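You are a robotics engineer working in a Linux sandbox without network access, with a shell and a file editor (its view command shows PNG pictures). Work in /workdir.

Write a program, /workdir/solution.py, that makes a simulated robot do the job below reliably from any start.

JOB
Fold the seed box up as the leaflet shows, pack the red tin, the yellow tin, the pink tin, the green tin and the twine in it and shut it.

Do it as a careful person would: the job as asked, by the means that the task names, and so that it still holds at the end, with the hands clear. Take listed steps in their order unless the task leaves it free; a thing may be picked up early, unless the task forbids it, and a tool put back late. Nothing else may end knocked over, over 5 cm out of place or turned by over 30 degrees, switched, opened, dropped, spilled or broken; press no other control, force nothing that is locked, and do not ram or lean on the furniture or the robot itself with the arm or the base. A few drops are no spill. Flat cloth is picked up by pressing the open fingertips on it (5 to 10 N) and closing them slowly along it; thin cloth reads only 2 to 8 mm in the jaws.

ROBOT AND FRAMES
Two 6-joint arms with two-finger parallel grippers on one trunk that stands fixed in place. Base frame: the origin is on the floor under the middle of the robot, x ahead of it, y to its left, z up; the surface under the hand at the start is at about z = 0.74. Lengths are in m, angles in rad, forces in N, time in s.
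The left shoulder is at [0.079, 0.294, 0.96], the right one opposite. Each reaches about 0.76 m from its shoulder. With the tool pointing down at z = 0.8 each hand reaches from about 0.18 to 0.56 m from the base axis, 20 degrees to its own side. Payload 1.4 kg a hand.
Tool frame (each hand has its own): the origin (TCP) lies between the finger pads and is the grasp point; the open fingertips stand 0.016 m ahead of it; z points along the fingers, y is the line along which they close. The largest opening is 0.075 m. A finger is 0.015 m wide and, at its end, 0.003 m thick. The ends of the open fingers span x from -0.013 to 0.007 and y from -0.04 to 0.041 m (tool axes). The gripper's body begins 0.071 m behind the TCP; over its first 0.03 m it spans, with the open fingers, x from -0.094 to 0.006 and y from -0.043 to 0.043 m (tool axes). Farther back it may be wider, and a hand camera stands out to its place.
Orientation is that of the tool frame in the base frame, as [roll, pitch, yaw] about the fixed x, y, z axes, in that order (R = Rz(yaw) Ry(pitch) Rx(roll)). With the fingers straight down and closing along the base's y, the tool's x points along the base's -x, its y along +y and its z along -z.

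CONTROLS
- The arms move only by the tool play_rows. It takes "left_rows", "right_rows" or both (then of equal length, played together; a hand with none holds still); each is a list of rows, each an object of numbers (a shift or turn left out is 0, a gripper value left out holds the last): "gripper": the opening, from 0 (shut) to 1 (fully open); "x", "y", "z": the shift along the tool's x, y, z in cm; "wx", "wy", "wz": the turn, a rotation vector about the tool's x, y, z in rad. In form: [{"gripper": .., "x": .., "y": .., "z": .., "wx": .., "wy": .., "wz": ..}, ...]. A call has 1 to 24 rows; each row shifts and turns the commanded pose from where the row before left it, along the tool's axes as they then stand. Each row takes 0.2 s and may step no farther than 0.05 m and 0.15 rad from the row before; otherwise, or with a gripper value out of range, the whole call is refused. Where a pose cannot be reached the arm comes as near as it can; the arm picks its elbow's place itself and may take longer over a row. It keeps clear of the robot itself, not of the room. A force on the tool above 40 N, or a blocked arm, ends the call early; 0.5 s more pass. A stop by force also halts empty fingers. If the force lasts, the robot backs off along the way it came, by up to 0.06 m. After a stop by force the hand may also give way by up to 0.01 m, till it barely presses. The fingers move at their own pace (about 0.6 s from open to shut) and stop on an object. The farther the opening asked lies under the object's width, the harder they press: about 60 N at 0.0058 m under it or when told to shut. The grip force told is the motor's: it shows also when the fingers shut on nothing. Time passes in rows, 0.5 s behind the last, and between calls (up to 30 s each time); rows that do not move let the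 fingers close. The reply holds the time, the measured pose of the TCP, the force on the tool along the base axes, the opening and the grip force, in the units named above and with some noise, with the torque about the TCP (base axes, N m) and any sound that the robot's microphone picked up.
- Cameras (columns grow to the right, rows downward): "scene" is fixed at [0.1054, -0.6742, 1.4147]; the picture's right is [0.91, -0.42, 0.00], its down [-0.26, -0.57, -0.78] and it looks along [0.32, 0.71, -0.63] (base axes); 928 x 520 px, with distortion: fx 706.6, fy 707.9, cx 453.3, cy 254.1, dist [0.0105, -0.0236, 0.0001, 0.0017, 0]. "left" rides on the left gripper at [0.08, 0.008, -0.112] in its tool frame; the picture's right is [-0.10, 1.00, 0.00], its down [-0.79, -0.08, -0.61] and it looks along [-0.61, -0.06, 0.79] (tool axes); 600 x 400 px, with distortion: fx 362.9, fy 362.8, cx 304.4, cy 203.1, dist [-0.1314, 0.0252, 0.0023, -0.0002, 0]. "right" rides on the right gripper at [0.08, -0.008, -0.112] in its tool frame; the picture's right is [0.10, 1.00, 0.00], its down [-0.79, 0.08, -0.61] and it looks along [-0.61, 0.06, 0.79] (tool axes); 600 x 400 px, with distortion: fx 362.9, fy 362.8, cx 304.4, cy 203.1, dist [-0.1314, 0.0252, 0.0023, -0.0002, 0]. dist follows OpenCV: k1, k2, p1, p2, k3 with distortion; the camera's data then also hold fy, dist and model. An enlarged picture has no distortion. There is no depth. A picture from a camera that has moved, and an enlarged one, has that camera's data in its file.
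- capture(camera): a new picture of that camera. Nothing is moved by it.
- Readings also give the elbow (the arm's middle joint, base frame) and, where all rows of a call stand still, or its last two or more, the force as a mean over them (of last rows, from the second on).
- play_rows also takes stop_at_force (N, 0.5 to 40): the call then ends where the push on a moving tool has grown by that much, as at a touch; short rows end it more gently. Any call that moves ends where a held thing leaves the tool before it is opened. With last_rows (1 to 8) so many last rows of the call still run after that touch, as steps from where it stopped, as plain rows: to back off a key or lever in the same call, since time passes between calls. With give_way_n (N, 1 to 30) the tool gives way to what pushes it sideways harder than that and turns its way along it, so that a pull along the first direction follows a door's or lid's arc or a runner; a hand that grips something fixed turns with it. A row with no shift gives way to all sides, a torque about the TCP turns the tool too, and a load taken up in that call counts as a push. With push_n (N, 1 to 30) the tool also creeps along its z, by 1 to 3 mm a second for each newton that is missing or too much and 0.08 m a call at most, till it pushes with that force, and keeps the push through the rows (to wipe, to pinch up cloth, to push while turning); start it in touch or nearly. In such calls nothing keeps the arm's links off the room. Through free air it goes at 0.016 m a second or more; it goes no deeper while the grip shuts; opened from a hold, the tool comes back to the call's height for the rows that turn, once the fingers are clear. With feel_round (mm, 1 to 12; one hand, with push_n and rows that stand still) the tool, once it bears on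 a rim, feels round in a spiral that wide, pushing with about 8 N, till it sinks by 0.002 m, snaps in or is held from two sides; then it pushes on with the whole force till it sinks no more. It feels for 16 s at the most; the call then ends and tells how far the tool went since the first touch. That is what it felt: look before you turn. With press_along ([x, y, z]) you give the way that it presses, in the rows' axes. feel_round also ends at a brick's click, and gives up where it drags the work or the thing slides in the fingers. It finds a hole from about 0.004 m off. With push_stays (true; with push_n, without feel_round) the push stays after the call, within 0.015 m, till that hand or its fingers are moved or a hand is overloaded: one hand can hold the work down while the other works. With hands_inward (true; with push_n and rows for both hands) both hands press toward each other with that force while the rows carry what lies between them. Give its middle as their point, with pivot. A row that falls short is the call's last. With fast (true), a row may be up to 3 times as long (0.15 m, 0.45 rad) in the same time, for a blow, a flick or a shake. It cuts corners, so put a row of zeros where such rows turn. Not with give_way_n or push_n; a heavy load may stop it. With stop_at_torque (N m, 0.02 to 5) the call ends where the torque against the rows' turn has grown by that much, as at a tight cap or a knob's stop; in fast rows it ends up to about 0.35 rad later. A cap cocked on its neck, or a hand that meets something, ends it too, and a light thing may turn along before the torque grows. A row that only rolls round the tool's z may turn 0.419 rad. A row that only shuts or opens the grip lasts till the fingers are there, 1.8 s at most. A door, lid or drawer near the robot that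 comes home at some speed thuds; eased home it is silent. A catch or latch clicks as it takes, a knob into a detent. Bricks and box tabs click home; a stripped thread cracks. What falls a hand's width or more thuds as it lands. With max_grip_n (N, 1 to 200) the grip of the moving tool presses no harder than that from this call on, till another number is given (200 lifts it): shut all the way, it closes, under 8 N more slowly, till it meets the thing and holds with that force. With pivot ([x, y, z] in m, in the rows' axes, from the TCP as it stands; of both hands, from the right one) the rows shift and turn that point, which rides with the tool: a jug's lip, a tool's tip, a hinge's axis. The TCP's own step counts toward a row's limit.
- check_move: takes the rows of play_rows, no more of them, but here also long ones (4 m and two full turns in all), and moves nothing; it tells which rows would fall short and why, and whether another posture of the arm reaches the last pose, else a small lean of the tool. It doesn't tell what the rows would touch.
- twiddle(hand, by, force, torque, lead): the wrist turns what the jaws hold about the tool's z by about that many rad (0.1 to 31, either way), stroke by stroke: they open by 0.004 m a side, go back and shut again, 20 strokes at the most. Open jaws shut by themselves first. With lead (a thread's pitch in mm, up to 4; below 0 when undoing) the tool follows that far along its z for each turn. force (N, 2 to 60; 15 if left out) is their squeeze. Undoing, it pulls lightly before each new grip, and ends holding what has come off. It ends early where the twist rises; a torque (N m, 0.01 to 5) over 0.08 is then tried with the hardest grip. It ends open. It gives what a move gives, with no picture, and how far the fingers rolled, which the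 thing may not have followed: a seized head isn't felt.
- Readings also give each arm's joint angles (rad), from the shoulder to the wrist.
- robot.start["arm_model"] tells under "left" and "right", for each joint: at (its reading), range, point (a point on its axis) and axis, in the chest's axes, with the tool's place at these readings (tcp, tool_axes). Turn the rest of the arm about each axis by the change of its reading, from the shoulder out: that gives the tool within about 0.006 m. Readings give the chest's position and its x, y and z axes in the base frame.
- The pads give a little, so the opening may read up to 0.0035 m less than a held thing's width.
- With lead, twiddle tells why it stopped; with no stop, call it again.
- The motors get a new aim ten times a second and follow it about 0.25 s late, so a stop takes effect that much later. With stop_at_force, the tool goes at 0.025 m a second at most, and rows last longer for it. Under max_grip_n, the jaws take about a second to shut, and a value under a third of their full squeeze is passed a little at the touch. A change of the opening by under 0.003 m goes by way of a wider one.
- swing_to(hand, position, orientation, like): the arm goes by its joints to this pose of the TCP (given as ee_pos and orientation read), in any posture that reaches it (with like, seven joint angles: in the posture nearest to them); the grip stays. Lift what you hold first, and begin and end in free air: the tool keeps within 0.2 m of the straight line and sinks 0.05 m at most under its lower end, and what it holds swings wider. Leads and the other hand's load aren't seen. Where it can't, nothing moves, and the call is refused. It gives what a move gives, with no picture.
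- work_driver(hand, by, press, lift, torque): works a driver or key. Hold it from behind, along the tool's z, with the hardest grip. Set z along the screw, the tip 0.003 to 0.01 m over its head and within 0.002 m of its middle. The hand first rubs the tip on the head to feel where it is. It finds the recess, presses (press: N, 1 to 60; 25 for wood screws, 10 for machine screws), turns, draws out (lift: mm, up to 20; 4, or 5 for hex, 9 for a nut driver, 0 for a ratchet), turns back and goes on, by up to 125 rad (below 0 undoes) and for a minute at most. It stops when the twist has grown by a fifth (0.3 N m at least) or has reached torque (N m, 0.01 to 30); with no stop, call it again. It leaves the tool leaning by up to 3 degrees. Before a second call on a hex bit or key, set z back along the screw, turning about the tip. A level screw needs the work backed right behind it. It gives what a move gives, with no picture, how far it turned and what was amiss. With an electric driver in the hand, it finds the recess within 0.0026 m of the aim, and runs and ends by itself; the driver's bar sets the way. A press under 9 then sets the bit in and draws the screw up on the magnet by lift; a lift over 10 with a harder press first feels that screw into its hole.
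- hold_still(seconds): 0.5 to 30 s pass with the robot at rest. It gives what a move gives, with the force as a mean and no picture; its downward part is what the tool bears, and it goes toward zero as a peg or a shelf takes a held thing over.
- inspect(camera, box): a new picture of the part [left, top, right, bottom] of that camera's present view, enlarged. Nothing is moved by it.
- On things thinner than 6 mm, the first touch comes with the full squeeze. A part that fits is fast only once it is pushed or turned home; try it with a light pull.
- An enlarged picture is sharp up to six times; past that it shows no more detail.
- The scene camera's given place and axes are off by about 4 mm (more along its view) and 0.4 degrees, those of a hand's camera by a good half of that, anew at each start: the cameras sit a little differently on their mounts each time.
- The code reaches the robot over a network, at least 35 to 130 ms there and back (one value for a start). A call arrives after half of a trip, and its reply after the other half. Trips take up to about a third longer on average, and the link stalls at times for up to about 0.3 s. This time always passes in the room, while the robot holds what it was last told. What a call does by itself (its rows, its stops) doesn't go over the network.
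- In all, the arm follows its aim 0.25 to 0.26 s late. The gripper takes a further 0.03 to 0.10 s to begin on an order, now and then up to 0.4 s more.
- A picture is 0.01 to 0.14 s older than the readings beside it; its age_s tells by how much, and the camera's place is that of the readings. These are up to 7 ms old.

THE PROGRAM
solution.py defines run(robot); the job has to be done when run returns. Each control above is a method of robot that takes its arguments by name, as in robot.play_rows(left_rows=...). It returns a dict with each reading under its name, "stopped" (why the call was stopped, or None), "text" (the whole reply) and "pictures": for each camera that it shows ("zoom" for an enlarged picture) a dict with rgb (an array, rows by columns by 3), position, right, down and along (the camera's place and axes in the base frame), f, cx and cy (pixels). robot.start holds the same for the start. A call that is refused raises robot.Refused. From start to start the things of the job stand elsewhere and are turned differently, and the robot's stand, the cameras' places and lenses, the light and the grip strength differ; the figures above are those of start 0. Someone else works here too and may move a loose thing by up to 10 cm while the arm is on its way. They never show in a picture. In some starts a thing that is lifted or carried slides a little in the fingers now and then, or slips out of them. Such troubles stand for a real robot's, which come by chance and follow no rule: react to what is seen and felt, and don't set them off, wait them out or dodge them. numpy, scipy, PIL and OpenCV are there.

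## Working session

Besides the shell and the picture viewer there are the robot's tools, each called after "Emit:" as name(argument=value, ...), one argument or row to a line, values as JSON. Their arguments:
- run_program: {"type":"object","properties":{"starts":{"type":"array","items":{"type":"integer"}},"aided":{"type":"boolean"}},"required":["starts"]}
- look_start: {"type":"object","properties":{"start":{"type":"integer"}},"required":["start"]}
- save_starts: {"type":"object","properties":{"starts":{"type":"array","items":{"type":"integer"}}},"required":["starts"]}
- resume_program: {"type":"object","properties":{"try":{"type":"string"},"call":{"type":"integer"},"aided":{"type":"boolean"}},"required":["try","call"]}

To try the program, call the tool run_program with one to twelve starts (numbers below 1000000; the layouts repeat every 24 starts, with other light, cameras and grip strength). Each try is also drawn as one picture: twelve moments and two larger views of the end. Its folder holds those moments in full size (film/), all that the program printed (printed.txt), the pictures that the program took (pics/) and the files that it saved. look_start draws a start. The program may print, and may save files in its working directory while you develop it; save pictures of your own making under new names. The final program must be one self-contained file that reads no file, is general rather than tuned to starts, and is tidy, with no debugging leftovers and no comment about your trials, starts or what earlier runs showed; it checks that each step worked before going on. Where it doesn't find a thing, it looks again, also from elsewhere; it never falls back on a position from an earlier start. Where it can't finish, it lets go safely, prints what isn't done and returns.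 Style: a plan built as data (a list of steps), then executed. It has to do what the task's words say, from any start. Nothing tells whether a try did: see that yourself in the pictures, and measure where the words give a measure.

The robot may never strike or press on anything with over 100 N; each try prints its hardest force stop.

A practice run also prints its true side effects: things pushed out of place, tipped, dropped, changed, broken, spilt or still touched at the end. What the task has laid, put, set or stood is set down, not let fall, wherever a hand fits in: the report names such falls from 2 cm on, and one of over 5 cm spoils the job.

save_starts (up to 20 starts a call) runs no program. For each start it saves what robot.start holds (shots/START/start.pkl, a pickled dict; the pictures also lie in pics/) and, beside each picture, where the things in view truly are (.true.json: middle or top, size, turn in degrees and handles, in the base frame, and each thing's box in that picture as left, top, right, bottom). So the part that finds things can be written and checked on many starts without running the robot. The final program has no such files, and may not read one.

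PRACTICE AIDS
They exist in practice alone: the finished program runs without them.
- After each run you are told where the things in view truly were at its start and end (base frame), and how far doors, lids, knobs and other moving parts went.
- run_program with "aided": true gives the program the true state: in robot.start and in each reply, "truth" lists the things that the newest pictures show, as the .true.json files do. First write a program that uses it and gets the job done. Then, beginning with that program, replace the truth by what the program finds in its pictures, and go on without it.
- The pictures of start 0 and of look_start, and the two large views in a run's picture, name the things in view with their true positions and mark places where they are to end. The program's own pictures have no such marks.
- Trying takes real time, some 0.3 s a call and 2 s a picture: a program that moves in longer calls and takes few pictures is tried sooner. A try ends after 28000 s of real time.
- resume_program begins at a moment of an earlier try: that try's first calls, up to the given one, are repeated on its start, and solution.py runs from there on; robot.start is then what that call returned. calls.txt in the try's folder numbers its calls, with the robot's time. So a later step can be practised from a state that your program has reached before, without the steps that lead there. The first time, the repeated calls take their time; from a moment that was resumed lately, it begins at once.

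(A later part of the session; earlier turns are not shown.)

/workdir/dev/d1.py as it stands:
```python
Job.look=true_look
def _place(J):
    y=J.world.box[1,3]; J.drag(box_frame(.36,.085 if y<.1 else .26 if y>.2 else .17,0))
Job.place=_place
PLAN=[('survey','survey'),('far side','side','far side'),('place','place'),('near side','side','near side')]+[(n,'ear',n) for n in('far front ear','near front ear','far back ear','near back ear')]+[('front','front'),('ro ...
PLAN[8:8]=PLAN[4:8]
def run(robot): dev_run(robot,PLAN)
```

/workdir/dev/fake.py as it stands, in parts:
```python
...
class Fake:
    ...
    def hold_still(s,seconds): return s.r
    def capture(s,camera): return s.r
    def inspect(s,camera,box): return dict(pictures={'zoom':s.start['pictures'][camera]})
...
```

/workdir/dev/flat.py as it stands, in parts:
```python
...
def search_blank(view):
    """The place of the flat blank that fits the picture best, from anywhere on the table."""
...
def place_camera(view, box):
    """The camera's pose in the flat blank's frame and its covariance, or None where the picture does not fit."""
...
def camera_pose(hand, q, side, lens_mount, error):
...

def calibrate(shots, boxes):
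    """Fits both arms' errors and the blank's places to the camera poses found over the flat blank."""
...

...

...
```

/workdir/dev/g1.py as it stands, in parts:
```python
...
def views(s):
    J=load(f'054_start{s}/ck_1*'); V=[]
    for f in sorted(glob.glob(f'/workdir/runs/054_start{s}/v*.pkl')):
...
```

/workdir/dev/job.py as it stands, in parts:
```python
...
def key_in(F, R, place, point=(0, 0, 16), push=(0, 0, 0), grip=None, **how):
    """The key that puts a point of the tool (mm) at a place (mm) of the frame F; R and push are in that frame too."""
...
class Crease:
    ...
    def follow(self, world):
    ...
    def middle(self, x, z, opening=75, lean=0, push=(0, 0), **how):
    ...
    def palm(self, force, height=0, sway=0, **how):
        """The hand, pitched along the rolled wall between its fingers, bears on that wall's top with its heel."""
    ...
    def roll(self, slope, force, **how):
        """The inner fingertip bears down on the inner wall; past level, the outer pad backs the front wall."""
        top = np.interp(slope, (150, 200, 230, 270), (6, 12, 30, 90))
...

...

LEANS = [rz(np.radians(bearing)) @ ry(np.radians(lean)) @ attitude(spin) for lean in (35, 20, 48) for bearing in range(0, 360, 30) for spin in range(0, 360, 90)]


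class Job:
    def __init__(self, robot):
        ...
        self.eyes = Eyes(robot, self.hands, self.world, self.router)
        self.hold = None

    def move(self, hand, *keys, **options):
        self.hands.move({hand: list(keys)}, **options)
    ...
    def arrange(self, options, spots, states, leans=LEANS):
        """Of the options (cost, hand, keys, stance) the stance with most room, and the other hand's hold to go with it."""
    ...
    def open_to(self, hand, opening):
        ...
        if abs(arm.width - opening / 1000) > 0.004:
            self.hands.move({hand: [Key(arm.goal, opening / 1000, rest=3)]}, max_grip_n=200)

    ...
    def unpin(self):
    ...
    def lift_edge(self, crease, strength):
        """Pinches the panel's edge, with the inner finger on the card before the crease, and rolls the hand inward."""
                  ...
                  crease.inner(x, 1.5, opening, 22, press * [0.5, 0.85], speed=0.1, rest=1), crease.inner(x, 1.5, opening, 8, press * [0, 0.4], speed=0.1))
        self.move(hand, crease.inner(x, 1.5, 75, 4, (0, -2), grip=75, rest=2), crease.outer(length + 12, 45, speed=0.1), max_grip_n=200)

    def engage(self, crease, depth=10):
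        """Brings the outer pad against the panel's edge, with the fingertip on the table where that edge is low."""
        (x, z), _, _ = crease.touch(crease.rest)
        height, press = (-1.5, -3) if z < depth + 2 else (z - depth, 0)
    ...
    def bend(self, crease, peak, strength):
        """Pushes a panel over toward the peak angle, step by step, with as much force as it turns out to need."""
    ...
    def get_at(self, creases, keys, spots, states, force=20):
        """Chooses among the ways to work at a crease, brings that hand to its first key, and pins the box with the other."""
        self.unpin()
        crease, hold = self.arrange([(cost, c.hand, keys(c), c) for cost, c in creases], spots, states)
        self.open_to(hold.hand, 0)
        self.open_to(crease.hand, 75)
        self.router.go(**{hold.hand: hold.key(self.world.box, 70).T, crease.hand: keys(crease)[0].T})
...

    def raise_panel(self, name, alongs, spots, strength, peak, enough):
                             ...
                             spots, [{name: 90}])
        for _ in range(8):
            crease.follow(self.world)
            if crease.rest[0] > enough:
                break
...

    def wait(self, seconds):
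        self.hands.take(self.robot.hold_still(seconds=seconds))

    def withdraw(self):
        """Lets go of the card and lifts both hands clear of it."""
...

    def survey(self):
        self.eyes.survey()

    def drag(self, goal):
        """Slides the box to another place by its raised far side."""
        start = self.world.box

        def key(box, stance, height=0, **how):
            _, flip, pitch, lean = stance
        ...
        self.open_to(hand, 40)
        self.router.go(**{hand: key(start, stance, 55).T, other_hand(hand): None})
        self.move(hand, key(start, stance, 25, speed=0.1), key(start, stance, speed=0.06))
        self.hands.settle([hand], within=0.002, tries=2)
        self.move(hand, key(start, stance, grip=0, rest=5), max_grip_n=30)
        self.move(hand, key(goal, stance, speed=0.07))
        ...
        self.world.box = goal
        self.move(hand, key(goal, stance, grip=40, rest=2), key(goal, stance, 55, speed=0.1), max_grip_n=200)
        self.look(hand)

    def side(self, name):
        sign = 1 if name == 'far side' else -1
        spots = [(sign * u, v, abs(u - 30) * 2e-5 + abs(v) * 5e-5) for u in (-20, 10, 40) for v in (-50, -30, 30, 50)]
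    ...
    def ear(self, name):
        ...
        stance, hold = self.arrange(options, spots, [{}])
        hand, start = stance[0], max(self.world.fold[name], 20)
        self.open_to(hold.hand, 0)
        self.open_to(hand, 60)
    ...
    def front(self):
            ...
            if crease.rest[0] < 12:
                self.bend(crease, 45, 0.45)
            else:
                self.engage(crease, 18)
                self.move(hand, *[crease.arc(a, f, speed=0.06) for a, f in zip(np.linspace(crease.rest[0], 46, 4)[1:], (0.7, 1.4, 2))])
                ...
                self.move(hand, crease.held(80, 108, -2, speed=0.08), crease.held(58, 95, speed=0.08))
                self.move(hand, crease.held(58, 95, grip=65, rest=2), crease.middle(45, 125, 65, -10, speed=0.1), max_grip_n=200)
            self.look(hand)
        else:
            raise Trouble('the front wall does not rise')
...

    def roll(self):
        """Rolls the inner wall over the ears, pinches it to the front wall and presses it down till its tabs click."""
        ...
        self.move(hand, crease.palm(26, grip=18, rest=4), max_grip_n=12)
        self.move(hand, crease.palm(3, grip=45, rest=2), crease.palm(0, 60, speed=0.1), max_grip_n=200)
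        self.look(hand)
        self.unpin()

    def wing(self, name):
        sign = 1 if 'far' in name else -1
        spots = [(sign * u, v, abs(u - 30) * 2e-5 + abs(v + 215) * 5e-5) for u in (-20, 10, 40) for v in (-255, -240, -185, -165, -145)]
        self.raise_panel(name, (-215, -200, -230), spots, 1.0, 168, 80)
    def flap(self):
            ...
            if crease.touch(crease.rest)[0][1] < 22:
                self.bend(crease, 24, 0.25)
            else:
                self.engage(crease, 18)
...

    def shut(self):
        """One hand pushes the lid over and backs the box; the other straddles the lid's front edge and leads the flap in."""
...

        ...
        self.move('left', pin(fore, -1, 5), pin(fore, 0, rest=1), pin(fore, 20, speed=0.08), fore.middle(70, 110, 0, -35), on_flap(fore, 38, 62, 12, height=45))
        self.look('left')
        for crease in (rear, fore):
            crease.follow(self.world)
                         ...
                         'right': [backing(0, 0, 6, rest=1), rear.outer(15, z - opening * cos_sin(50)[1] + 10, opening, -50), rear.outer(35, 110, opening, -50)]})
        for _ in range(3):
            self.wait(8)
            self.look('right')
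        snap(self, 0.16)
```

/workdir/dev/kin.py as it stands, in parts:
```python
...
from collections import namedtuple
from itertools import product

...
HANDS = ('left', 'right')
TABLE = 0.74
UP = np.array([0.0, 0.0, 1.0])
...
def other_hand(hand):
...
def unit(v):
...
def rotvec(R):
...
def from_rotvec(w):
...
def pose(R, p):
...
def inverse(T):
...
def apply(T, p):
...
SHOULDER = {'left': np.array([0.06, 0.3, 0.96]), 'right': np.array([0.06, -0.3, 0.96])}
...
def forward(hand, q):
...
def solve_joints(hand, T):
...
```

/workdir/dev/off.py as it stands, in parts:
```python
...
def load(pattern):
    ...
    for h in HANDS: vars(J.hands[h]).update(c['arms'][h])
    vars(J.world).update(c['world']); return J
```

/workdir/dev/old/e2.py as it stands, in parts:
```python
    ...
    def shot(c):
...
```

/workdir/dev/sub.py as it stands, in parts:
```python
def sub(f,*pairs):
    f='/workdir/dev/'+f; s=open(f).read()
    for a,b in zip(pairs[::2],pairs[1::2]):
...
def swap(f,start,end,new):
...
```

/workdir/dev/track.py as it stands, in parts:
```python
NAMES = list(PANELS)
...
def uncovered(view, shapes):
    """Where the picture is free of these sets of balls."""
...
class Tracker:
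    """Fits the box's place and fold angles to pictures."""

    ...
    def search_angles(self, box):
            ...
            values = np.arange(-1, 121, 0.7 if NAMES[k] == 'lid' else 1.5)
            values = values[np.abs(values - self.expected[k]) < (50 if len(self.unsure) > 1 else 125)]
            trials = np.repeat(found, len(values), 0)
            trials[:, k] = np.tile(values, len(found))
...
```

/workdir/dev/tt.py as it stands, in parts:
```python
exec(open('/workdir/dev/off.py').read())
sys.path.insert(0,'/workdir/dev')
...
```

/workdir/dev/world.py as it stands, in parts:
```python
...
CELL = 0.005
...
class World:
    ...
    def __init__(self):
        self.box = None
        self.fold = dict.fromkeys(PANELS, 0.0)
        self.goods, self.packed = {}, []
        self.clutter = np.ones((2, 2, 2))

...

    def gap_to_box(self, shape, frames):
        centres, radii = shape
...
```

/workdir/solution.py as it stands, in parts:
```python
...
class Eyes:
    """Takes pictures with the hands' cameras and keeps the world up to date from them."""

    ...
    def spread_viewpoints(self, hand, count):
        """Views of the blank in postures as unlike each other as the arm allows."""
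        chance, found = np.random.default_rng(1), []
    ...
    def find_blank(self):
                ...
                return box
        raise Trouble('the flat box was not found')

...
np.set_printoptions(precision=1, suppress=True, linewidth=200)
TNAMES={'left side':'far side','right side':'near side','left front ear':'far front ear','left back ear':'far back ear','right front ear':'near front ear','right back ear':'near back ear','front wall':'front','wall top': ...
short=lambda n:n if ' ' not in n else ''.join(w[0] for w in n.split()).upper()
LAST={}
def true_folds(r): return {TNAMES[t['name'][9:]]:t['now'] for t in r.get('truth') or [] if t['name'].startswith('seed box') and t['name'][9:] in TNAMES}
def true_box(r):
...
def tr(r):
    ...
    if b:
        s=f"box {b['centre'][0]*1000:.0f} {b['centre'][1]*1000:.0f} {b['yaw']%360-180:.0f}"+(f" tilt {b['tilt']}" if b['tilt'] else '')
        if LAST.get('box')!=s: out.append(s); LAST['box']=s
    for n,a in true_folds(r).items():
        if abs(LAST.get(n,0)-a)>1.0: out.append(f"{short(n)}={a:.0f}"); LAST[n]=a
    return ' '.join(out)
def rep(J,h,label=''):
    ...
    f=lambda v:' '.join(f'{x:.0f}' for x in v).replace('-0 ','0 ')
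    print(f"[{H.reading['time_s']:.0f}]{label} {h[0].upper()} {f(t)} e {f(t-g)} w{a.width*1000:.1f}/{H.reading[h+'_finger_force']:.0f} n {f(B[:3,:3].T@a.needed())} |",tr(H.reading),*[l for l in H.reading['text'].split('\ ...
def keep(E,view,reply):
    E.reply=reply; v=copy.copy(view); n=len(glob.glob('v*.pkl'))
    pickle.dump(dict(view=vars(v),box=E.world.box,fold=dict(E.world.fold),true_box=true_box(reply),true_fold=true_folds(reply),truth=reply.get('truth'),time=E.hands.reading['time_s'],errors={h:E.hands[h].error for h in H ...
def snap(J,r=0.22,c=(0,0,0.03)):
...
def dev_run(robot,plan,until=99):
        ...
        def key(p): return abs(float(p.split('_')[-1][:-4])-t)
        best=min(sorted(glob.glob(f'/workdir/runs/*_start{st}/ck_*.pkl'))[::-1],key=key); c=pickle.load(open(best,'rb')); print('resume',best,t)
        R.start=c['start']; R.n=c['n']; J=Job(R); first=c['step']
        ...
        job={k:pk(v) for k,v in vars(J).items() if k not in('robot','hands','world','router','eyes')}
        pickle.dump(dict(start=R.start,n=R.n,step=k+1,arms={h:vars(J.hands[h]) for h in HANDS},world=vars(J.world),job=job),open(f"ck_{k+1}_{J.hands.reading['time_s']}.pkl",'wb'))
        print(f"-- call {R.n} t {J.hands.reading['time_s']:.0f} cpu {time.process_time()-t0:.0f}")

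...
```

```bash
cd /workdir; cp -r dev /tmp/dev_ctx7; cat > dev/eyes.py <<'E'
class Moved(Trouble):
    pass


class Eyes:
    """Takes pictures with the hands' cameras and keeps the world up to date from them."""

    def __init__(self, robot, hands, world, router):
        self.robot, self.hands, self.world, self.router = robot, hands, world, router
        self.lenses = {h: View(robot.start['pictures'][h]) for h in HANDS}
        self.mounts = {h: inverse(read_pose(h, robot.start)) @ self.lenses[h].T for h in HANDS}
        self.chance = np.random.default_rng(1)

    def outlook(self, hand, q):
        """What a hand's camera would have in view with the arm's joints at q."""
        arm, view = self.hands[hand], copy.copy(self.lenses[hand])
        view.posture = hand, q, arm.side.copy(), self.mounts[hand]
        view.T = camera_pose(*view.posture, arm.error)
        view.free = uncovered(view, [balls(a, q if a is arm else a.q, a.width) for a in self.hands.arm.values()])
        return view

    def picture(self, hand):
        reply = self.robot.capture(camera=hand)
        taken = View(reply['pictures'][hand])
        view = self.outlook(hand, solve_joints(hand, taken.T @ inverse(self.mounts[hand]))[0])
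        view.rgb = taken.rgb
        if DEV: keep(self, view, reply)
        return view

    def viewpoint(self, hand, target, R, distance):
        """The joints with which the camera has the target in the free, upper half of its picture; None if there is no room."""
        arm, partner = self.hands[hand], self.hands[other_hand(hand)]
        q, reach = arm.joints(pose(R, target - R @ apply(self.mounts[hand], distance * unit([0, -0.25, 1]))))
        if reach > 0.1 and self.router.gap(arm, q, self.world.frames(), balls(partner, partner.q, partner.width)) > 0.025:
            return q
        return None

    def viewpoints(self, hand, target, scatter, distances, count):
        """Viewpoints drawn by chance, half of them with the hand turned much as it is now."""
        found, draw = [], self.chance.uniform
        for n in range(12 * count):
            R = attitude(draw(-130, 130), draw(-25, 25), draw(-25, 25)) if n % 2 else from_rotvec(draw(-0.6, 0.6, 3)) @ self.hands[hand].T[:3, :3]
            q = self.viewpoint(hand, target + draw(-1, 1, 3) * scatter, R, draw(*distances)) if R[2, 2] < -0.7 else None
            if q is not None and forward(hand, q)[2, 3] > TABLE + 0.5 * distances[0]:
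                found.append(q)
            if len(found) == count:
                break
        return found

    def go_to_first(self, hand, choices):
        """Takes the hand to the first of these joint places that a free way leads to, and leaves the other hand alone."""
        for q in choices[:6]:
            way = self.router.way(hand, self.hands[hand].aim, q, self.hands[other_hand(hand)].q)
            if way:
                self.hands.travel(hand, way)
                return True
        return False

    def track(self, hand, unsure, wide, most=3):
        """The fit to as many pictures, each from where it tells most, as it takes to be sure; None if nothing fits."""
        tracker, arm, fit = Tracker(self.world, unsure), self.hands[hand], None
        for count in range(most):
            if count or wide or most > 1 and tracker.doubts([self.outlook(hand, arm.q)])[0] > 0.03:
                _, panels, corners = tracker.corners(tracker.box, tracker.angles)
                target = corners[panels == panels[-1]].mean(0) * 0.7 + corners[panels == 0].mean(0) * 0.3
                choices = self.viewpoints(hand, target, np.array([0.05, 0.05, 0]), (0.28, 0.36) if wide else (0.17, 0.3), 24)
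                costs = tracker.doubts([self.outlook(hand, q) for q in choices]) * [1 + 0.1 * np.abs(q - arm.q).max() for q in choices]
                if not self.go_to_first(hand, [choices[k] for k in np.argsort(costs)]) and count:
                    break
            tracker.add(self.picture(hand))
            fit, lead = tracker.fit(wide and tracker.box is self.world.box)
            if fit.share > 0.62 and fit.score > 12:
                tracker.box, tracker.angles = fit.box, fit.angles
            doubt = tracker.doubts([None])[0]
            if DEV: print(f'  view {count} {"wide" * wide} share {fit.share:.2f} score {fit.score:.0f} lead {lead:.0f} doubt {1000 * doubt:.1f}', {short(n): round(fit.angles[NAMES.index(n)]) for n in unsure})
            if fit.share > 0.75 and lead > 8 and doubt < 0.003 and count >= bool(unsure):
                break
        return fit if fit.share > 0.65 and fit.score > 12 and doubt < 0.008 else None

    def accept(self, fit):
        change = inverse(self.world.box) @ fit.box
        self.world.box, self.world.fold = fit.box, dict(zip(NAMES, fit.angles))
        if DEV: report_look(self)
        if np.linalg.norm(change[:2, 3]) > 0.015 or abs(yaw_of(change)) > 0.1:
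            raise Moved('the box has shifted')

    def look(self, hand, expected=None, back=True):
        """Finds the box's place, and the angles of the panels that are expected to have changed."""
        arm, unsure = self.hands[hand], list(expected or ())
        self.world.fold.update(expected or {})
        home = arm.aim - PLAY * arm.side
        for wide in (False, True, True):
            fit = self.track(hand, unsure, wide)
            if fit:
                break
        else:
            raise Trouble('the box does not look as expected')
        self.accept(fit)
        if back and np.abs(arm.aim - home).max() > 0.02 and not self.go_to_first(hand, [home]):
            raise Trouble('no free way back to the work')

    def first_look(self, hand, x, y, yaw):
        """The flat blank's place as one picture from above shows it, or None."""
        self.router.go(**{hand: at_tip(attitude(yaw, -12), [x, y, 0.97]), other_hand(hand): None})
        view = self.picture(hand)
        box = search_blank(view)
        placed = place_camera(view, box)
        return placed and view.T @ inverse(placed[0])

    def spread_viewpoints(self, hand, count):
        """Views of the blank in postures as unlike each other as the arm allows."""
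        found, draw = [], self.chance.uniform
        for _ in range(600):
            target = apply(self.world.box, [draw(-0.06, 0.06), draw(-0.2, 0.1), 0])
            q = self.viewpoint(hand, target, attitude(draw(-130, 130), draw(-25, 20), draw(-25, 25)), draw(0.22, 0.3))
            if q is not None and forward(hand, q)[2, 3] > TABLE + 0.13 and solve_joints(hand, forward(hand, q))[1] > 0.17:
                found.append(q)
        chosen = found[:1]
        while len(chosen) < min(count, len(found)):
            chosen.append(max(found, key=lambda q: min(np.linalg.norm((q - c) * [2, 2, 2, 1.5, 1.5, 0.6]) for c in chosen)))
        return sorted(chosen, key=lambda q: q[5])

    def overview(self, hand, x, y, turn=0):
        """A picture of a place of the table from high above, or None where the hand cannot get there."""
        bearing = np.degrees(np.arctan2(y - SHOULDER[hand][1], x - SHOULDER[hand][0])) + turn
        choices = [self.viewpoint(hand, np.array([x, y, TABLE]), attitude(bearing, pitch), distance)
                   for distance, pitch in product((0.34, 0.3, 0.26), (-10, 0, 10, 20, 30, 45))]
        if self.go_to_first(hand, [q for q in choices if q is not None and forward(hand, q)[2, 3] > TABLE + 0.14]):
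            return self.picture(hand)
        return None

    def survey(self):
        """Finds the flat blank, learns from pictures of it how the arms differ from their readings, and maps the table."""
        for place in (('left', 0.28, 0.1, 0), ('right', 0.28, -0.05, 0), ('left', 0.3, 0.25, 0), ('left', 0.35, 0.1, -60), ('right', 0.35, 0, 60)):
            first = self.first_look(*place)
            if first is not None:
                break
        else:
            raise Trouble('the flat box was not found')
        box = self.world.box = box_frame(*first[:2, 3], yaw_of(first))
        views, around = [], {'left': ((0.66, 0.05), (0.66, 0.28), (0.45, 0.45)), 'right': ((0.66, 0.0), (0.64, -0.2), (0.42, -0.3))}
        for hand in HANDS[::-1]:
            self.router.go(**{other_hand(hand): None})
            views += [self.picture(hand) for q in self.spread_viewpoints(hand, 9) if self.go_to_first(hand, [q])]
            views += filter(None, [self.overview(hand, *spot) for spot in around[hand]])
        last = self.first_look(*place)
        if last is None or np.linalg.norm((last - first)[:2, 3]) > 0.005 or abs(yaw_of(last) - yaw_of(first)) > 0.03:
            raise Moved('the flat box has shifted')
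        shots = [(view.posture, *placed) for view in views for placed in [place_camera(view, box)] if placed]
        if min(sum(shot[0][0] == hand for shot in shots) for hand in HANDS) < 5:
            raise Trouble('too few pictures show the flat box')
        errors, self.world.box = calibrate(shots, box)
        for hand in HANDS:
            self.hands[hand].error = errors[hand]
        for view in views:
            view.T = camera_pose(*view.posture, errors[view.posture[0]])
        for name in GOODS:
            sightings = list(filter(None, [spot(view, name, (0.6, 0.03, SHELF), 0.36) for view in views[9:]]))
            self.world.goods[name] = max(sightings, key=lambda s: s[1])[0] if sightings else self.search(name)
        self.world.furnish(clutter_heights(bare_table(views, self.world.box), np.array(list(self.world.goods.values()))))
        if DEV: report_survey(self, len(shots))

    def search(self, name, around=None):
        """Looks for a thing from above: where it was, then all over the table."""
        box = self.world.box[:2, 3]
        places = [(0.6, 0.15), (0.6, -0.1), box, (0.45, 0.3), (0.45, -0.2), (0.25, 0.2), (0.25, -0.1), (0.7, 0.3), (0.7, -0.2)]
        for n, (x, y) in enumerate(([] if around is None else [around[:2]] * 3) + places):
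            hand = HANDS[y < 0]
            self.router.go(**{other_hand(hand): None})
            view = self.overview(hand, x, y, (0, 35, -35)[n % 3])
            seen = view and spot(view, name, (x, y, SHELF), 0.3)
            if seen:
                return seen[0]
        raise Trouble(f'the {name} was not found')
E
python3 - <<'E'
import sys; sys.path.insert(0,'/workdir/dev')
from sub import *
swap('flat.py',"def calibrate",None,'''def calibrate(shots, box):
    """Fits both arms' errors and the blank's place to shots (posture, camera's pose over the blank, its covariance)."""
    roots = [np.linalg.cholesky(np.linalg.inv(0.5 * spread + np.diag([0.0005] * 3 + [0.003] * 3) ** 2)).T for _, _, spread in shots]

    def unpack(x):
        return dict(zip(HANDS, x[:34].reshape(2, 17) * ERROR_SPREAD)), moved(box, x[34:] / 100)

    def misses(x):
        errors, place = unpack(x)
        parts = [x[:34], 0.01 * x[34:]]
        for (posture, camera, _), root in zip(shots, roots):
            gap = inverse(camera_pose(*posture, errors[posture[0]])) @ place @ camera
            parts.append(root @ np.r_[gap[:3, 3], rotvec(gap[:3, :3])])
        return np.concatenate(parts)
    x = least_squares(misses, np.zeros(37), loss='soft_l1', f_scale=2, max_nfev=8).x
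    if DEV: print('  calibrate', (np.linalg.norm(misses(x)[37:].reshape(-1, 6), axis=1)).round().astype(int))
    return unpack(x)
''')
sub('track.py',"values = values[np.abs(values - self.expected[k]) < (50 if len(self.unsure) > 1 else 125)]\n            ","")
sub('world.py',"        self.box = None\n","        self.box = box_frame(0.33, 0.1, 0)\n","        self.goods, self.packed = {}, []\n","        self.goods, self.packed = {}, {}\n",
"    def gap_to_box(self","""    def feet(self):
        return {**self.goods, **{name: apply(self.box, place) for name, place in self.packed.items()}}

    def gap_to_box(self""")
sub('job.py',"        self.hold = None\n\n    def move","        self.hold, self.touched = None, ()\n\n    def look(self, hand, expected=None, back=True):\n        self.eyes.look(hand, expected, back)\n\n    def move")
sub('job.py',"""        self.unpin()
        crease, hold = self.arrange([(cost, c.hand, keys(c), c) for cost, c in creases], spots, states)
""","""        crease, hold = self.arrange([(cost, c.hand, keys(c), c) for cost, c in creases], spots, states)
        self.touched = [name for name in crease.panels if name != 'top']
""")
swap('job.py',"        for _ in range(8):\n            crease.follow(self.world)\n            if crease.rest[0] > enough","    def wait(",'''        for attempt in range(6):
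            crease.follow(self.world)
            if crease.rest[0] > enough:
                break
            if crease.rest[0] < 7:
                self.lift_edge(crease, strength * (1 + 0.1 * attempt))
                self.look(crease.hand, {name: 8})
                self.world.fold[name] = max(self.world.fold[name], 5)
                crease.follow(self.world)
            self.bend(crease, peak, strength)
            self.look(crease.hand, {name: enough})
        else:
            raise Trouble(f'the {name} does not stay up')
        self.unpin()

''')
swap('job.py',"    def survey(self):","        def key(box, stance",'''    def recover(self):
        """Takes the hands off, finds out how the box now lies, and slides it back if it has strayed."""
        self.withdraw()
        if self.world.goods:
            self.router.go(right=None, left=None)
            with suppress(Moved):
                self.look('left', {name: self.world.fold[name] for name in self.touched}, back=False)
            if self.world.fold['far side'] > 60 and self.world.fold['back'] < 40:
                self.place(0.004)

    def survey(self):
        self.eyes.survey()

    def merit(self, box):
        """How good a place is to work at: with room round the blank, and near the middle of both arms' reach."""
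        room = min(self.world.to_clutter(apply(box, WORK_RIM)).min(), 0.015)
        return room - 0.02 * abs(box[1, 3] - 0.085) - 0.3 * abs(box[0, 3] - 0.365) - 0.03 * abs(yaw_of(box))

    def place(self, gain=0.001):
        """Slides the box to the best place, if that is better than where it lies."""
        places = product(np.arange(0.345, 0.4, 0.005), np.arange(0, 0.33, 0.01), np.radians(np.arange(-15, 16, 3)))
        goal = max((box_frame(*place) for place in places), key=self.merit)
        if DEV: print('place', (1000 * goal[:2, 3]).round(), np.degrees(yaw_of(goal)).round(), 'room', round(1000 * self.world.to_clutter(apply(goal, WORK_RIM)).min()))
        if self.merit(goal) > self.merit(self.world.box) + gain:
            self.drag(goal)

    def drag(self, goal):
        """Slides the box to another place by its raised far side."""
        start, self.touched = self.world.box, ['far side']

''')
sub('job.py',"""other_hand(hand): None})
        self.move(hand, key(start, stance, 25, speed=0.1)""","""other_hand(hand): None})
        self.look(hand)
        start = self.world.box
        self.move(hand, key(start, stance, 25, speed=0.1)""","""key(goal, stance, 55, speed=0.1), max_grip_n=200)
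        self.look(hand)""","""key(goal, stance, 55, speed=0.1), max_grip_n=200)
        self.look(hand, {'far side': self.world.fold['far side']}, back=False)""",
"LEANS = [","""# The outline of the blank with its far side up, and where fingertips go beyond it.
WORK_RIM = np.array([(u, v, CELL) for name, (*_, outline) in PANELS.items() if 'far' not in name or 'wing' in name
                     for a, b in zip(outline, np.roll(outline, -1, 0)) for u, v in np.linspace(a, b, 6)]
                    + [(0, 0.205, CELL), (0, -0.335, CELL), (0.155, -0.215, CELL), (0.11, 0.13, CELL), (0.11, -0.13, CELL)])
LEANS = [""",
"""        hand, start = stance[0], max(self.world.fold[name], 20)
""","""        hand, start, self.touched = stance[0], max(self.world.fold[name], 20), [side, name]
""","""        self.look(hand)
        self.unpin()

    def front""","""        self.look(hand, {side: self.world.fold[side], name: 88}, back=False)
        self.unpin()
        if self.world.fold[name] < 80:
            raise Trouble(f'the {name} does not stay in')

    def front""",
"""                self.bend(crease, 45, 0.45)
""","""                self.bend(crease, 45, 0.45)
                expected = {'front': 18, 'inner': 3}
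""","""crease.middle(45, 125, 65, -10, speed=0.1), max_grip_n=200)
            self.look(hand)""","""crease.middle(45, 125, 65, -10, speed=0.1), max_grip_n=200)
                expected = {'front': 50, 'inner': 36}
            self.look(hand, expected)""",
"""crease.palm(0, 60, speed=0.1), max_grip_n=200)
        self.look(hand)
        self.unpin()
""","""crease.palm(0, 60, speed=0.1), max_grip_n=200)
        self.world.fold.update({name: 90 for name in PANELS if 'side' in name or name.endswith('ear')}, top=88)
        self.look(hand, {'front': 89, 'inner': 92}, back=False)
        self.unpin()
        if self.world.fold['front'] < 84 or self.world.fold['inner'] < 75:
            raise Trouble('the front wall does not hold')
""",
"""                self.bend(crease, 24, 0.25)
""","""                self.bend(crease, 32, 0.25)
                expected = {'back': 4, 'lid': 4, 'flap': 0}
""","""speed=0.1), max_grip_n=200)
            self.look(hand)
        else:
            raise Trouble('the flap""","""speed=0.1), max_grip_n=200)
                expected = {'back': 15, 'lid': 8, 'flap': 62}
            self.look(hand, expected)
        else:
            raise Trouble('the flap""",
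"""        self.unpin()
        rear, _""","""        self.touched = STRIP = ['back', 'lid', 'flap']
        rear, _""".replace(' = STRIP',''),
"        self.look('left')\n        for crease in (rear, fore):","        self.look('left', {'back': 90, 'lid': 52, 'flap': self.world.fold['flap']})\n        for crease in (rear, fore):",
"""        for _ in range(3):
            self.wait(8)
            self.look('right')
        snap(self, 0.16)""","""        self.wait(5)
        self.look('left', {'back': 90, 'lid': 90}, back=False)
        if self.world.fold['back'] + self.world.fold['lid'] < 175:
            raise Trouble('the lid does not stay shut')""",
"    def shut(self):",'''    def grasp_room(self, hand, name, foot, bearing, pitch, opening):
        """The room (m) that a hand has when it comes down round a thing that stands at this foot."""
        arm, frames = self.hands[hand], self.world.frames()
        (q, reach), (_, above) = (arm.joints(grasp(foot, bearing, pitch, height).T) for height in (0, CARRY))
        if min(reach, above) < 0.03:
            return -1.0
        centres, radii = shape = balls(arm, q, opening / 1000)
        others = np.array([place for other, place in self.world.feet().items() if other != name])
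        beside, over = cdist(centres[:, :2], others[:, :2]) - 0.0215, centres[:, 2:] - others[:, 2] - 0.022
        goods = np.min(np.hypot(np.maximum(beside, 0), np.maximum(over, 0)) - radii[:, None])
        del frames['floor']
        return min(reach / 10, goods + 0.003, self.world.gap_to_room(shape, picking=True), self.world.gap_to_box(shape, frames) + 0.002)

    def plan_carry(self, name, spots):
        """The hand, its bearing and pitch at the thing and at its new place, and that place; None if there is no way."""
        foot, best = self.world.feet()[name], (0.0, None)

        def stances(hand, foot, pitches, opening):
            natural = np.degrees(np.arctan2(*(foot - SHOULDER[hand])[1::-1]))
            return sorted(((min(self.grasp_room(hand, name, foot, natural + turn, pitch, opening), 0.008) - 1e-5 * abs(turn), natural + turn, pitch)
                           for turn in range(-90, 91, 15) for pitch in pitches), reverse=True)
        for hand, pitch in product(HANDS, (20, 28, 36, 44, 12, 52)):
            room, *take = stances(hand, foot, [pitch], 60)[0]
            for rank, place in enumerate(spots):
                cost = 2e-4 * rank + 2e-5 * abs(pitch - 20)
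                if room - cost > best[0]:
                    there, *put = stances(hand, apply(self.world.box, place), [pitch], 52)[0]
                    best = max(best, (min(room, there) - cost, (hand, take, put, place)), key=lambda b: b[0])
        if DEV: print('carry', name, round(1000 * best[0], 1), best[1] and (best[1][0], np.round(best[1][1]), np.round(best[1][2]), 1000 * best[1][3][:2]))
        return best if best[0] > 0.003 else None

    def carry(self, name, hand, take, put, place):
        """Looks closely at a thing, picks it up, carries it low over the wall and sets it down in the box."""
        arm, foot = self.hands[hand], self.world.feet()[name]
        self.open_to(hand, 75)
        self.router.go(**{hand: grasp(foot, *take, CARRY).T, other_hand(hand): None})
        self.hands.settle([hand], within=0.002, tries=1)
        seen = spot(self.eyes.picture(hand), name, foot, 0.03)
        self.world.packed.pop(name, None)
        self.world.goods[name] = seen[0] if seen else self.eyes.search(name, foot)
        if DEV: report_good(self.eyes, name, seen)
        if np.linalg.norm(self.world.goods[name] - foot) > 0.012 or not seen:
            if np.linalg.norm(self.world.goods[name] - foot) > 0.012:
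                raise Moved(f'the {name} has shifted')
            self.router.go(**{hand: grasp(foot, *take, CARRY).T, other_hand(hand): None})
        foot = self.world.goods[name]
        self.move(hand, grasp(foot, *take, 45, grip=60, speed=0.08), grasp(foot, *take, 24, speed=0.05))
        self.hands.settle([hand], within=0.0015, tries=2)
        self.move(hand, grasp(foot, *take, 5, speed=0.04))
        self.hands.settle([hand], within=0.0015, tries=1)
        self.move(hand, grasp(foot, *take, speed=0.02))
        self.move(hand, grasp(foot, *take, grip=0, rest=6), max_grip_n=40)
        if abs(arm.width + 0.001 - GOODS[name][1]) > 0.004:
            raise Trouble(f'the {name} is not in the fingers')
        target = apply(self.world.box, place)
        self.move(hand, grasp(foot, *take, 15, speed=0.04), grasp(foot, *take, CARRY, speed=0.08))
        self.world.goods[name] = (foot + target) / 2
        self.move(hand, grasp(target, *put, CARRY, speed=0.12))
        self.hands.settle([hand], within=0.003, tries=1)
        fit = self.eyes.track(hand, [], False, most=1)
        self.world.goods[name] = target
        if fit:
            self.eyes.accept(fit)
        else:
            self.look(other_hand(hand), back=False)
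        target = apply(self.world.box, place)
        self.move(hand, grasp(target, *put, 28, speed=0.06))
        self.hands.settle([hand], within=0.002, tries=1)
        self.move(hand, grasp(target, *put, 6, speed=0.04), grasp(target, *put, -1, speed=0.02), grasp(target, *put, -1, push=(0, 0, -3), rest=2))
        self.move(hand, grasp(target, *put, -1, push=(0, 0, -1), grip=52, rest=3), grasp(target, *put, 25, speed=0.05),
                  grasp(target, *put, CARRY + 10, speed=0.1), grasp(target, *put, CARRY + 10, grip=75, rest=2), max_grip_n=200)
        self.check_packed(name, self.eyes.picture(hand), target)

    def check_packed(self, name, view, foot):
        seen = spot(view, name, foot, 0.03)
        if DEV: report_good(self.eyes, name, seen)
        self.world.goods[name] = seen[0] if seen else self.eyes.search(name, foot)
        place = apply(inverse(self.world.box), self.world.goods[name])
        if abs(place[0]) > 0.066 or not -0.048 < place[1] < 0.034:
            raise Trouble(f'the {name} is not well inside the box')
        self.world.packed[name] = place

    def pack(self, name):
        """Brings a thing to a free corner of the box, by way of its middle if need be; the last one stays there."""
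        self.touched = []
        for _ in range(2):
            taken = np.array([place for other, place in self.world.packed.items() if other != name] + [np.ones(3)])
            corners = [place for place in CORNERS if cdist([place], taken).min() > 0.035]
            direct = self.plan_carry(name, corners) if corners else None
            plan = direct or self.plan_carry(name, [MIDDLE])
            if not plan:
                raise Trouble(f'the hands cannot bring the {name} into the box')
            self.carry(name, *plan[1])
            if direct or not corners:
                break

    def shut(self):''',
"class Job:",'''CARRY = 60
CORNERS = [np.array([u, v, CARD / 2]) for u in (-0.055, 0.055) for v in (-0.032, 0.02)]
MIDDLE = np.array([0, -0.006, CARD / 2])


def grasp(foot, bearing, pitch, height=0, **how):
    """The key for fingers round a thing that stands at this foot, or so many mm above it."""
    return key_in(np.eye(4), attitude(bearing, pitch), 1000 * foot + [0, 0, 14 + height], (0, 0, 8), **how)


class Job:''')
sub('kin.py',"from itertools","from contextlib import suppress\nfrom itertools")
E
cat > dev/plan.py <<'E'
PLAN = [
    ('find the flat box and the goods', Job.survey),
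    ('far side up', Job.side, 'far side'),
    ('slide the box to the working place', Job.place),
    ('near side up', Job.side, 'near side'),
    *[(name + ' in', Job.ear, name) for name in ('far front ear', 'near front ear', 'far back ear', 'near back ear')],
    ('front wall up', Job.front),
    ('inner wall rolled over the ears', Job.roll),
    *[(name + ' up', Job.wing, name) for name in ('far wing', 'near wing')],
    ('lid flap up', Job.flap),
    *[('pack the ' + name, Job.pack, name) for name in GOODS],
    ('lid over and flap tucked in', Job.shut),
]
E
cat > dev/dbg.py <<'E'
import pickle, time, builtins, os, glob, traceback
TRIES=3; DEV=True
_LOG=open('log.txt','w')
def print(*a,**k): builtins.print(*a,file=_LOG,flush=True)
np.set_printoptions(precision=1, suppress=True, linewidth=200)
TNAMES={'left side':'far side','right side':'near side','left front ear':'far front ear','left back ear':'far back ear','right front ear':'near front ear','right back ear':'near back ear','front wall':'front','wall top':'top','inner wall':'inner','back wall':'back','lid':'lid','lid flap':'flap','left lid wing':'far wing','right lid wing':'near wing'}
short=lambda n:n if ' ' not in n else ''.join(w[0] for w in n.split()).upper()
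LAST={}; GAUGE=[np.eye(4)]
def true_folds(r): return {TNAMES[t['name'][9:]]:t['now'] for t in r.get('truth') or [] if t['name'].startswith('seed box') and t['name'][9:] in TNAMES}
def true_box(r):
    b={t['name']:t for t in r.get('truth') or []}.get('seed box')
    return None if b is None else box_frame(b['centre'][0],b['centre'][1],np.radians(b['yaw']-180))
def tr(r):
    out=[]; T={t['name']:t for t in r.get('truth') or []}; b=T.get('seed box')
    if b:
        s=f"box {b['centre'][0]*1000:.0f} {b['centre'][1]*1000:.0f} {b['yaw']%360-180:.0f}"+(f" tilt {b['tilt']}" if b['tilt'] else '')
        if LAST.get('box')!=s: out.append(s); LAST['box']=s
    for n,a in true_folds(r).items():
        if abs(LAST.get(n,0)-a)>1.0: out.append(f"{short(n)}={a:.0f}"); LAST[n]=a
    for n in GOODS:
        if n in T:
            c=np.array(T[n]['centre'])*1000
            if n in LAST and np.abs(c-LAST[n]).max()>2.5: out.append(f"{n.split()[0]} {c.round().astype(int)}"+(f" tilt {T[n]['tilt']}" if T[n]['tilt']>3 else '')); LAST[n]=c
            LAST.setdefault(n,c)
    return ' '.join(out)
def rep(J,h,label=''):
    H=J.hands; B=J.world.box; a=H[h]; t=apply(inverse(B)@a.T,a.point)*1000; g=apply(inverse(B)@a.goal,a.point)*1000
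    f=lambda v:' '.join(f'{x:.0f}' for x in v).replace('-0 ','0 ')
    print(f"[{H.reading['time_s']:.0f}]{label} {h[0].upper()} {f(t)} e {f(t-g)} w{a.width*1000:.1f}/{H.reading[h+'_finger_force']:.0f} n {f(B[:3,:3].T@a.needed())} |",tr(H.reading),*[l for l in H.reading['text'].split('\n') if 'click' in l or 'thud' in l])
def keep(E,view,reply):
    E.reply=reply; v=copy.copy(view); n=len(glob.glob('v*.pkl'))
    pickle.dump(dict(view=vars(v),box=E.world.box,fold=dict(E.world.fold),true_box=true_box(reply),true_fold=true_folds(reply),truth=reply.get('truth'),time=E.hands.reading['time_s'],errors={h:E.hands[h].error for h in HANDS}),open(f'v{n:03}.pkl','wb'))
def report_survey(E,n):
    b=true_box(E.reply)
    if b is not None: GAUGE[0]=E.world.box@inverse(b); e=inverse(b)@E.world.box; print('survey',n,'shots; gauge',(1000*e[:2,3]).round(1),np.degrees(yaw_of(e)).round(1),tr(E.reply))
def report_look(E):
    r=E.reply; b=true_box(r); s=''
    if b is not None: e=inverse(GAUGE[0]@b)@E.world.box; s=f'err {1000*e[0,3]:.0f} {1000*e[1,3]:.0f} {np.degrees(yaw_of(e)):.0f}'
    print(f"look v{len(glob.glob('v*.pkl'))-1}",s,*[f'{short(n)}:{E.world.fold[n]:.0f}/{a:.0f}' for n,a in true_folds(r).items() if abs(E.world.fold[n]-a)>3.5],'|',tr(r))
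def report_good(E,name,seen):
    t={t['name']:t for t in E.reply.get('truth') or []}.get(name)
    print(f"good v{len(glob.glob('v*.pkl'))-1}",name,seen and round(float(seen[1]),2),t and seen and (1000*(seen[0]-apply(GAUGE[0],t['centre']))[:2]).round(),'|',tr(E.reply))
def snap(J,r=0.22,c=(0,0,0.03)):
    v=SCENE[0]; p=apply(J.world.box,c); u=v.project(p); k=r*v.f[0]/np.linalg.norm(p-v.T[:3,3])
    try: J.robot.inspect(camera='scene',box=[int(max(0,u[0]-k)),int(max(0,u[1]-k*.56)),int(min(927,u[0]+k)),int(min(519,u[1]+k*.56))])
    except Exception: pass
SCENE=[]
class Counted:
    def __init__(s,robot,n=0): s.r=robot; s.n=n; s.start=robot.start; s.Refused=robot.Refused
    def __getattr__(s,k):
        def f(**a): s.n+=1; return getattr(s.r,k)(**a)
        return f
def dev_run(robot,plan,until=99):
    here=os.path.basename(os.getcwd()); st=here.split('start')[-1]; first=0; t=robot.start['time_s']; R=Counted(robot)
    if t>0:
        def key(p): return abs(float(p.split('_')[-1][:-4])-t)
        best=min(sorted(glob.glob(f'/workdir/runs/*_start{st}/ck_*.pkl'))[::-1],key=key); c=pickle.load(open(best,'rb')); print('resume',best,t)
        R.start=c['start']; R.n=c['n']; J=Job(R); first=c['step']; GAUGE[0]=c['gauge']
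        for h in HANDS: vars(J.hands[h]).update(c['arms'][h])
        vars(J.world).update(c['world']); J.world.clutter=J.world.clutter.astype(np.float32); vars(J).update(c['job']); J.hands.take(robot.start)
    else: J=Job(R)
    SCENE.append(View(R.start['pictures']['scene']))
    for k,(title,step,*args) in enumerate(plan):
        if k<first or k>=until: continue
        print('==',k,title); t0=time.process_time(); fails=0; attempt=0
        while fails<TRIES:
            try:
                attempt+=1
                if attempt>1: J.recover()
                step(J,*args); break
            except (Trouble,robot.Refused) as e:
                fails+=0.5 if isinstance(e,Moved) else 1; print('TROUBLE',traceback.extract_tb(e.__traceback__)[1:4].__repr__().replace('FrameSummary file ','').replace(os.getcwd(),'').replace('solution.py, line ','').replace('/','')[-120:],str(e)[:200],'|',tr(J.hands.reading)); snap(J)
            except Exception: print('TROUBLE',traceback.format_exc()[-700:]); return
        else: print('GIVEN UP'); return
        J.hands.take(R.hold_still(seconds=0.5))
        job={k:v for k,v in vars(J).items() if k not in('robot','hands','world','router','eyes')}
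        pickle.dump(dict(start=R.start,n=R.n,step=k+1,gauge=GAUGE[0],arms={h:vars(J.hands[h]) for h in HANDS},world={**vars(J.world),'clutter':J.world.clutter.astype(np.float16)},job=job),open(f"ck_{k+1}_{J.hands.reading['time_s']}.pkl",'wb'))
        print(f"-- call {R.n} t {J.hands.reading['time_s']:.0f} cpu {time.process_time()-t0:.0f}")
    if until>len(plan): J.router.go(left=None,right=None); snap(J,0.16); print('DONE')
E
echo "def run(robot): dev_run(robot,PLAN)" > dev/d1.py; sed -i 's/job dbg/job plan dbg/' dev/mk
sed -i "s/vars(J.world).update(c\['world'\]); return J/vars(J.world).update(c['world']); J.world.clutter=J.world.clutter.astype(np.float32); return J/" dev/off.py
cat > dev/dry.py <<'E'
exec(open('/workdir/dev/off.py').read())
import time
maps=pickle.load(open('/workdir/dev/maps.pkl','rb'))
def rep(*a): pass
def snap(*a): pass
def report_good(*a): pass
def play(self,rows,**o):
    for h in rows: a=self[h]; a.q=a.aim.copy(); a.width=max(a.grip,getattr(self,'held',0) if o.get('max_grip_n')==40 or a.width>0.035 and a.grip==0 and getattr(self,'held',0) else 0)
    self.heard+='click'
Hands.play=play; Job.wait=lambda s,t:None
def look(s,h,e=None,back=True): s.world.fold.update({k:v+(3 if 'side' in k and v==70 else 16 if 'wing' in k else 5 if k in('back','lid') and v<10 else 0) for k,v in (e or {}).items()})
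Job.look=look; Eyes.picture=lambda s,h:None; Eyes.track=lambda *a,**k:None
def spot(v,n,f,r): return np.array(f),1
for s in map(int,sys.argv[1:]):
    J=load(f'054_start{s}/ck_1*'); H,feet=maps[s]; J.world.furnish(H); J.world.goods=dict(zip(GOODS,feet)); J.world.packed={}; print('#####',s)
    for title,step,*args in PLAN[1:]:
        t0=time.process_time(); J.hands.held=0.041*(step is Job.pack)
        try: print(title[:14],end=': '); step(J,*args)
        except Trouble as e: print('TROUBLE',e); J.hold=None
E
sed -i "s/J.world.clutter=J.world.clutter.astype(np.float32); return J/J.world.clutter=np.asarray(J.world.clutter,np.float32); return J/" dev/off.py
dev/mk d1; time python3 dev/dry.py 5 1 2>&1 | cut -c1-190
```

```text
##### 5
far side up: arrange 0.013 {'name': 'far side', 'along': 25, 'hand': 'left', 'flip': -1, 'pitch': 0, 'overlap': 12, 'length': 51.5} [-20, -30] [ 5.   2.9 -8.2]
slide the box : place [365.  90.] 0.0 room 15
near side up: arrange 0.008 {'name': 'near side', 'along': -25, 'hand': 'right', 'flip': 1, 'pitch': 15, 'overlap': 12, 'length': 51.5} [-10, 50] [ 3.7 -6.4 -6.7]
far front ear : arrange 0.0197 ('left', -1, 0, 82) [-60, -250] [ 5.7 -0.  -8.2]
near front ear: arrange 0.0198 ('left', -1, 0, 82) [60, -250] [ 2.9 -5.  -8.2]
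far back ear i: arrange 0.0169 ('left', 1, 0, 90) [-60, -250] [ 5.7 -0.  -8.2]
near back ear : arrange 0.0182 ('left', 1, 0, 82) [60, -250] [-3.4  0.  -9.4]
front wall up: arrange 0.016 {'name': 'front', 'along': 0, 'hand': 'left', 'flip': 1, 'pitch': 0, 'overlap': 12, 'length': 107.4} [0, -50] [ 2.9  5.  -8.2]
inner wall rol: arrange 0.016 {'name': 'front', 'along': -55, 'hand': 'left', 'flip': 1, 'pitch': 0, 'overlap': 12, 'length': 107.4} [0, -50] [ 2.9  5.  -8.2]
far wing up: arrange 0.0119 {'name': 'far wing', 'along': -230, 'hand': 'right', 'flip': 1, 'pitch': -15, 'overlap': 12, 'length': 42} [-20, -185] [ 5.  -2.9 -8.2]
near wing up: arrange 0.0022 {'name': 'near wing', 'along': -230, 'hand': 'right', 'flip': -1, 'pitch': -15, 'overlap': 12, 'length': 42} [20, -185] [-0.  -5.7 -8.2]
lid flap up: arrange 0.0146 {'name': 'back', 'along': 0, 'hand': 'right', 'flip': -1, 'pitch': 0, 'overlap': 12, 'length': 237.89999999999998} [0, -50] [ 1.7 -3.  -9.4]
pack the red t: carry red tin 6.9 ('right', array([32., 28.]), array([19., 28.]), array([55., 20.]))
pack the yello: carry yellow tin 5.3 ('right', array([38., 44.]), array([119.,  44.]), array([-55.,  20.]))
pack the pink : carry pink tin 3.6 ('left', array([-60.,  44.]), array([-64.,  44.]), array([ 55., -32.]))
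pack the green: carry green tin 2.2 ('left', array([-39.,  36.]), array([-119.,   36.]), array([-55., -32.]))
carry green tin 7.8 ('left', array([-24.,  28.]), array([-35.,  28.]), array([ 0., -6.]))
carry green tin 3.5 ('left', array([-20.,  12.]), array([46., 12.]), array([-55., -32.]))
pack the twine: carry twine 7.8 ('left', array([-18.,  28.]), array([-35.,  28.]), array([ 0., -6.]))
lid over and f: ##### 1
far side up: arrange 0.0111 {'name': 'far side', 'along': 25, 'hand': 'left', 'flip': -1, 'pitch': -15, 'overlap': 12, 'length': 51.5} [10, -50] [ 2.9  5.  -8.2]
slide the box : place [360. 250.] 3.0 room 17
near side up: arrange 0.0085 {'name': 'near side', 'along': 25, 'hand': 'left', 'flip': 1, 'pitch': 0, 'overlap': 12, 'length': 51.5} [-40, -50] [ 0.   7.4 -6.7]
far front ear : arrange 0.0196 ('left', -1, 0, 82) [-60, -250] [ 2.9  5.  -8.2]
near front ear: arrange 0.0198 ('left', -1, 0, 82) [60, -250] [ 5.  -2.9 -8.2]
far back ear i: arrange 0.0184 ('left', 1, 0, 82) [-60, -250] [ 2.9  5.  -8.2]
near back ear : arrange 0.0184 ('left', 1, 0, 82) [60, -250] [ 2.9  5.  -8.2]
front wall up: arrange 0.0155 {'name': 'front', 'along': 0, 'hand': 'left', 'flip': 1, 'pitch': 0, 'overlap': 12, 'length': 107.4} [0, -50] [ 2.9  5.  -8.2]
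inner wall rol: arrange 0.0155 {'name': 'front', 'along': -55, 'hand': 'left', 'flip': 1, 'pitch': 0, 'overlap': 12, 'length': 107.4} [0, -50] [ 2.9  5.  -8.2]
far wing up: arrange 0.0021 {'name': 'far wing', 'along': -215, 'hand': 'left', 'flip': 1, 'pitch': 15, 'overlap': 12, 'length': 42} [-20, -185] [ 7.4 -0.  -6.7]
near wing up: arrange -0.0003 {'name': 'near wing', 'along': -230, 'hand': 'right', 'flip': 1, 'pitch': 30, 'overlap': 12, 'length': 42} [-10, -145] [-0.  -7.4 -6.7]
lid flap up: arrange 0.0101 {'name': 'back', 'along': 0, 'hand': 'right', 'flip': -1, 'pitch': 30, 'overlap': 12, 'length': 237.89999999999998} [0, -50] [ 1.7 -3.  -9.4]
pack the red t: carry red tin 6.9 ('left', array([-4., 28.]), array([26., 28.]), array([55., 20.]))
pack the yello: carry yellow tin 2.1 ('left', array([-11.,  28.]), array([-43.,  28.]), array([ 55., -32.]))
carry yellow tin 7.8 ('left', array([-11.,  28.]), array([-11.,  28.]), array([ 0., -6.]))
carry yellow tin 7.4 ('left', array([-11.,  12.]), array([-23.,  12.]), array([-55.,  20.]))
pack the pink : carry pink tin 2.3 ('left', array([-17.,  28.]), array([-43.,  28.]), array([ 55., -32.]))
carry pink tin 7.8 ('left', array([-17.,  28.]), array([-11.,  28.]), array([ 0., -6.]))
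carry pink tin 2.3 ('left', array([-11.,  28.]), array([-43.,  28.]), array([ 55., -32.]))
carry pink tin 8.0 ('left', array([-11.,  20.]), array([-11.,  20.]), array([ 0., -6.]))
pack the green: carry green tin 2.1 ('left', array([-38.,  36.]), array([-58.,  36.]), array([ 55., -32.]))
carry green tin 7.2 ('left', array([-38.,  36.]), array([-11.,  36.]), array([ 0., -6.]))
carry green tin 2.3 ('left', array([-11.,  28.]), array([-43.,  28.]), array([ 55., -32.]))
carry green tin 7.5 ('left', array([-11.,  20.]), array([-11.,  20.]), array([ 0., -6.]))
pack the twine: carry twine 2.1 ('left', array([-29.,  36.]), array([-58.,  36.]), array([ 55., -32.]))
carry twine 7.0 ('left', array([-44.,  44.]), array([-11.,  44.]), array([ 0., -6.]))
carry twine 2.3 ('left', array([-11.,  28.]), array([-43.,  28.]), array([ 55., -32.]))
carry twine 7.5 ('left', array([-11.,  20.]), array([-11.,  20.]), array([ 0., -6.]))
lid over and f: 
real	0m43.966s
user	0m42.413s
sys	0m1.596s
```

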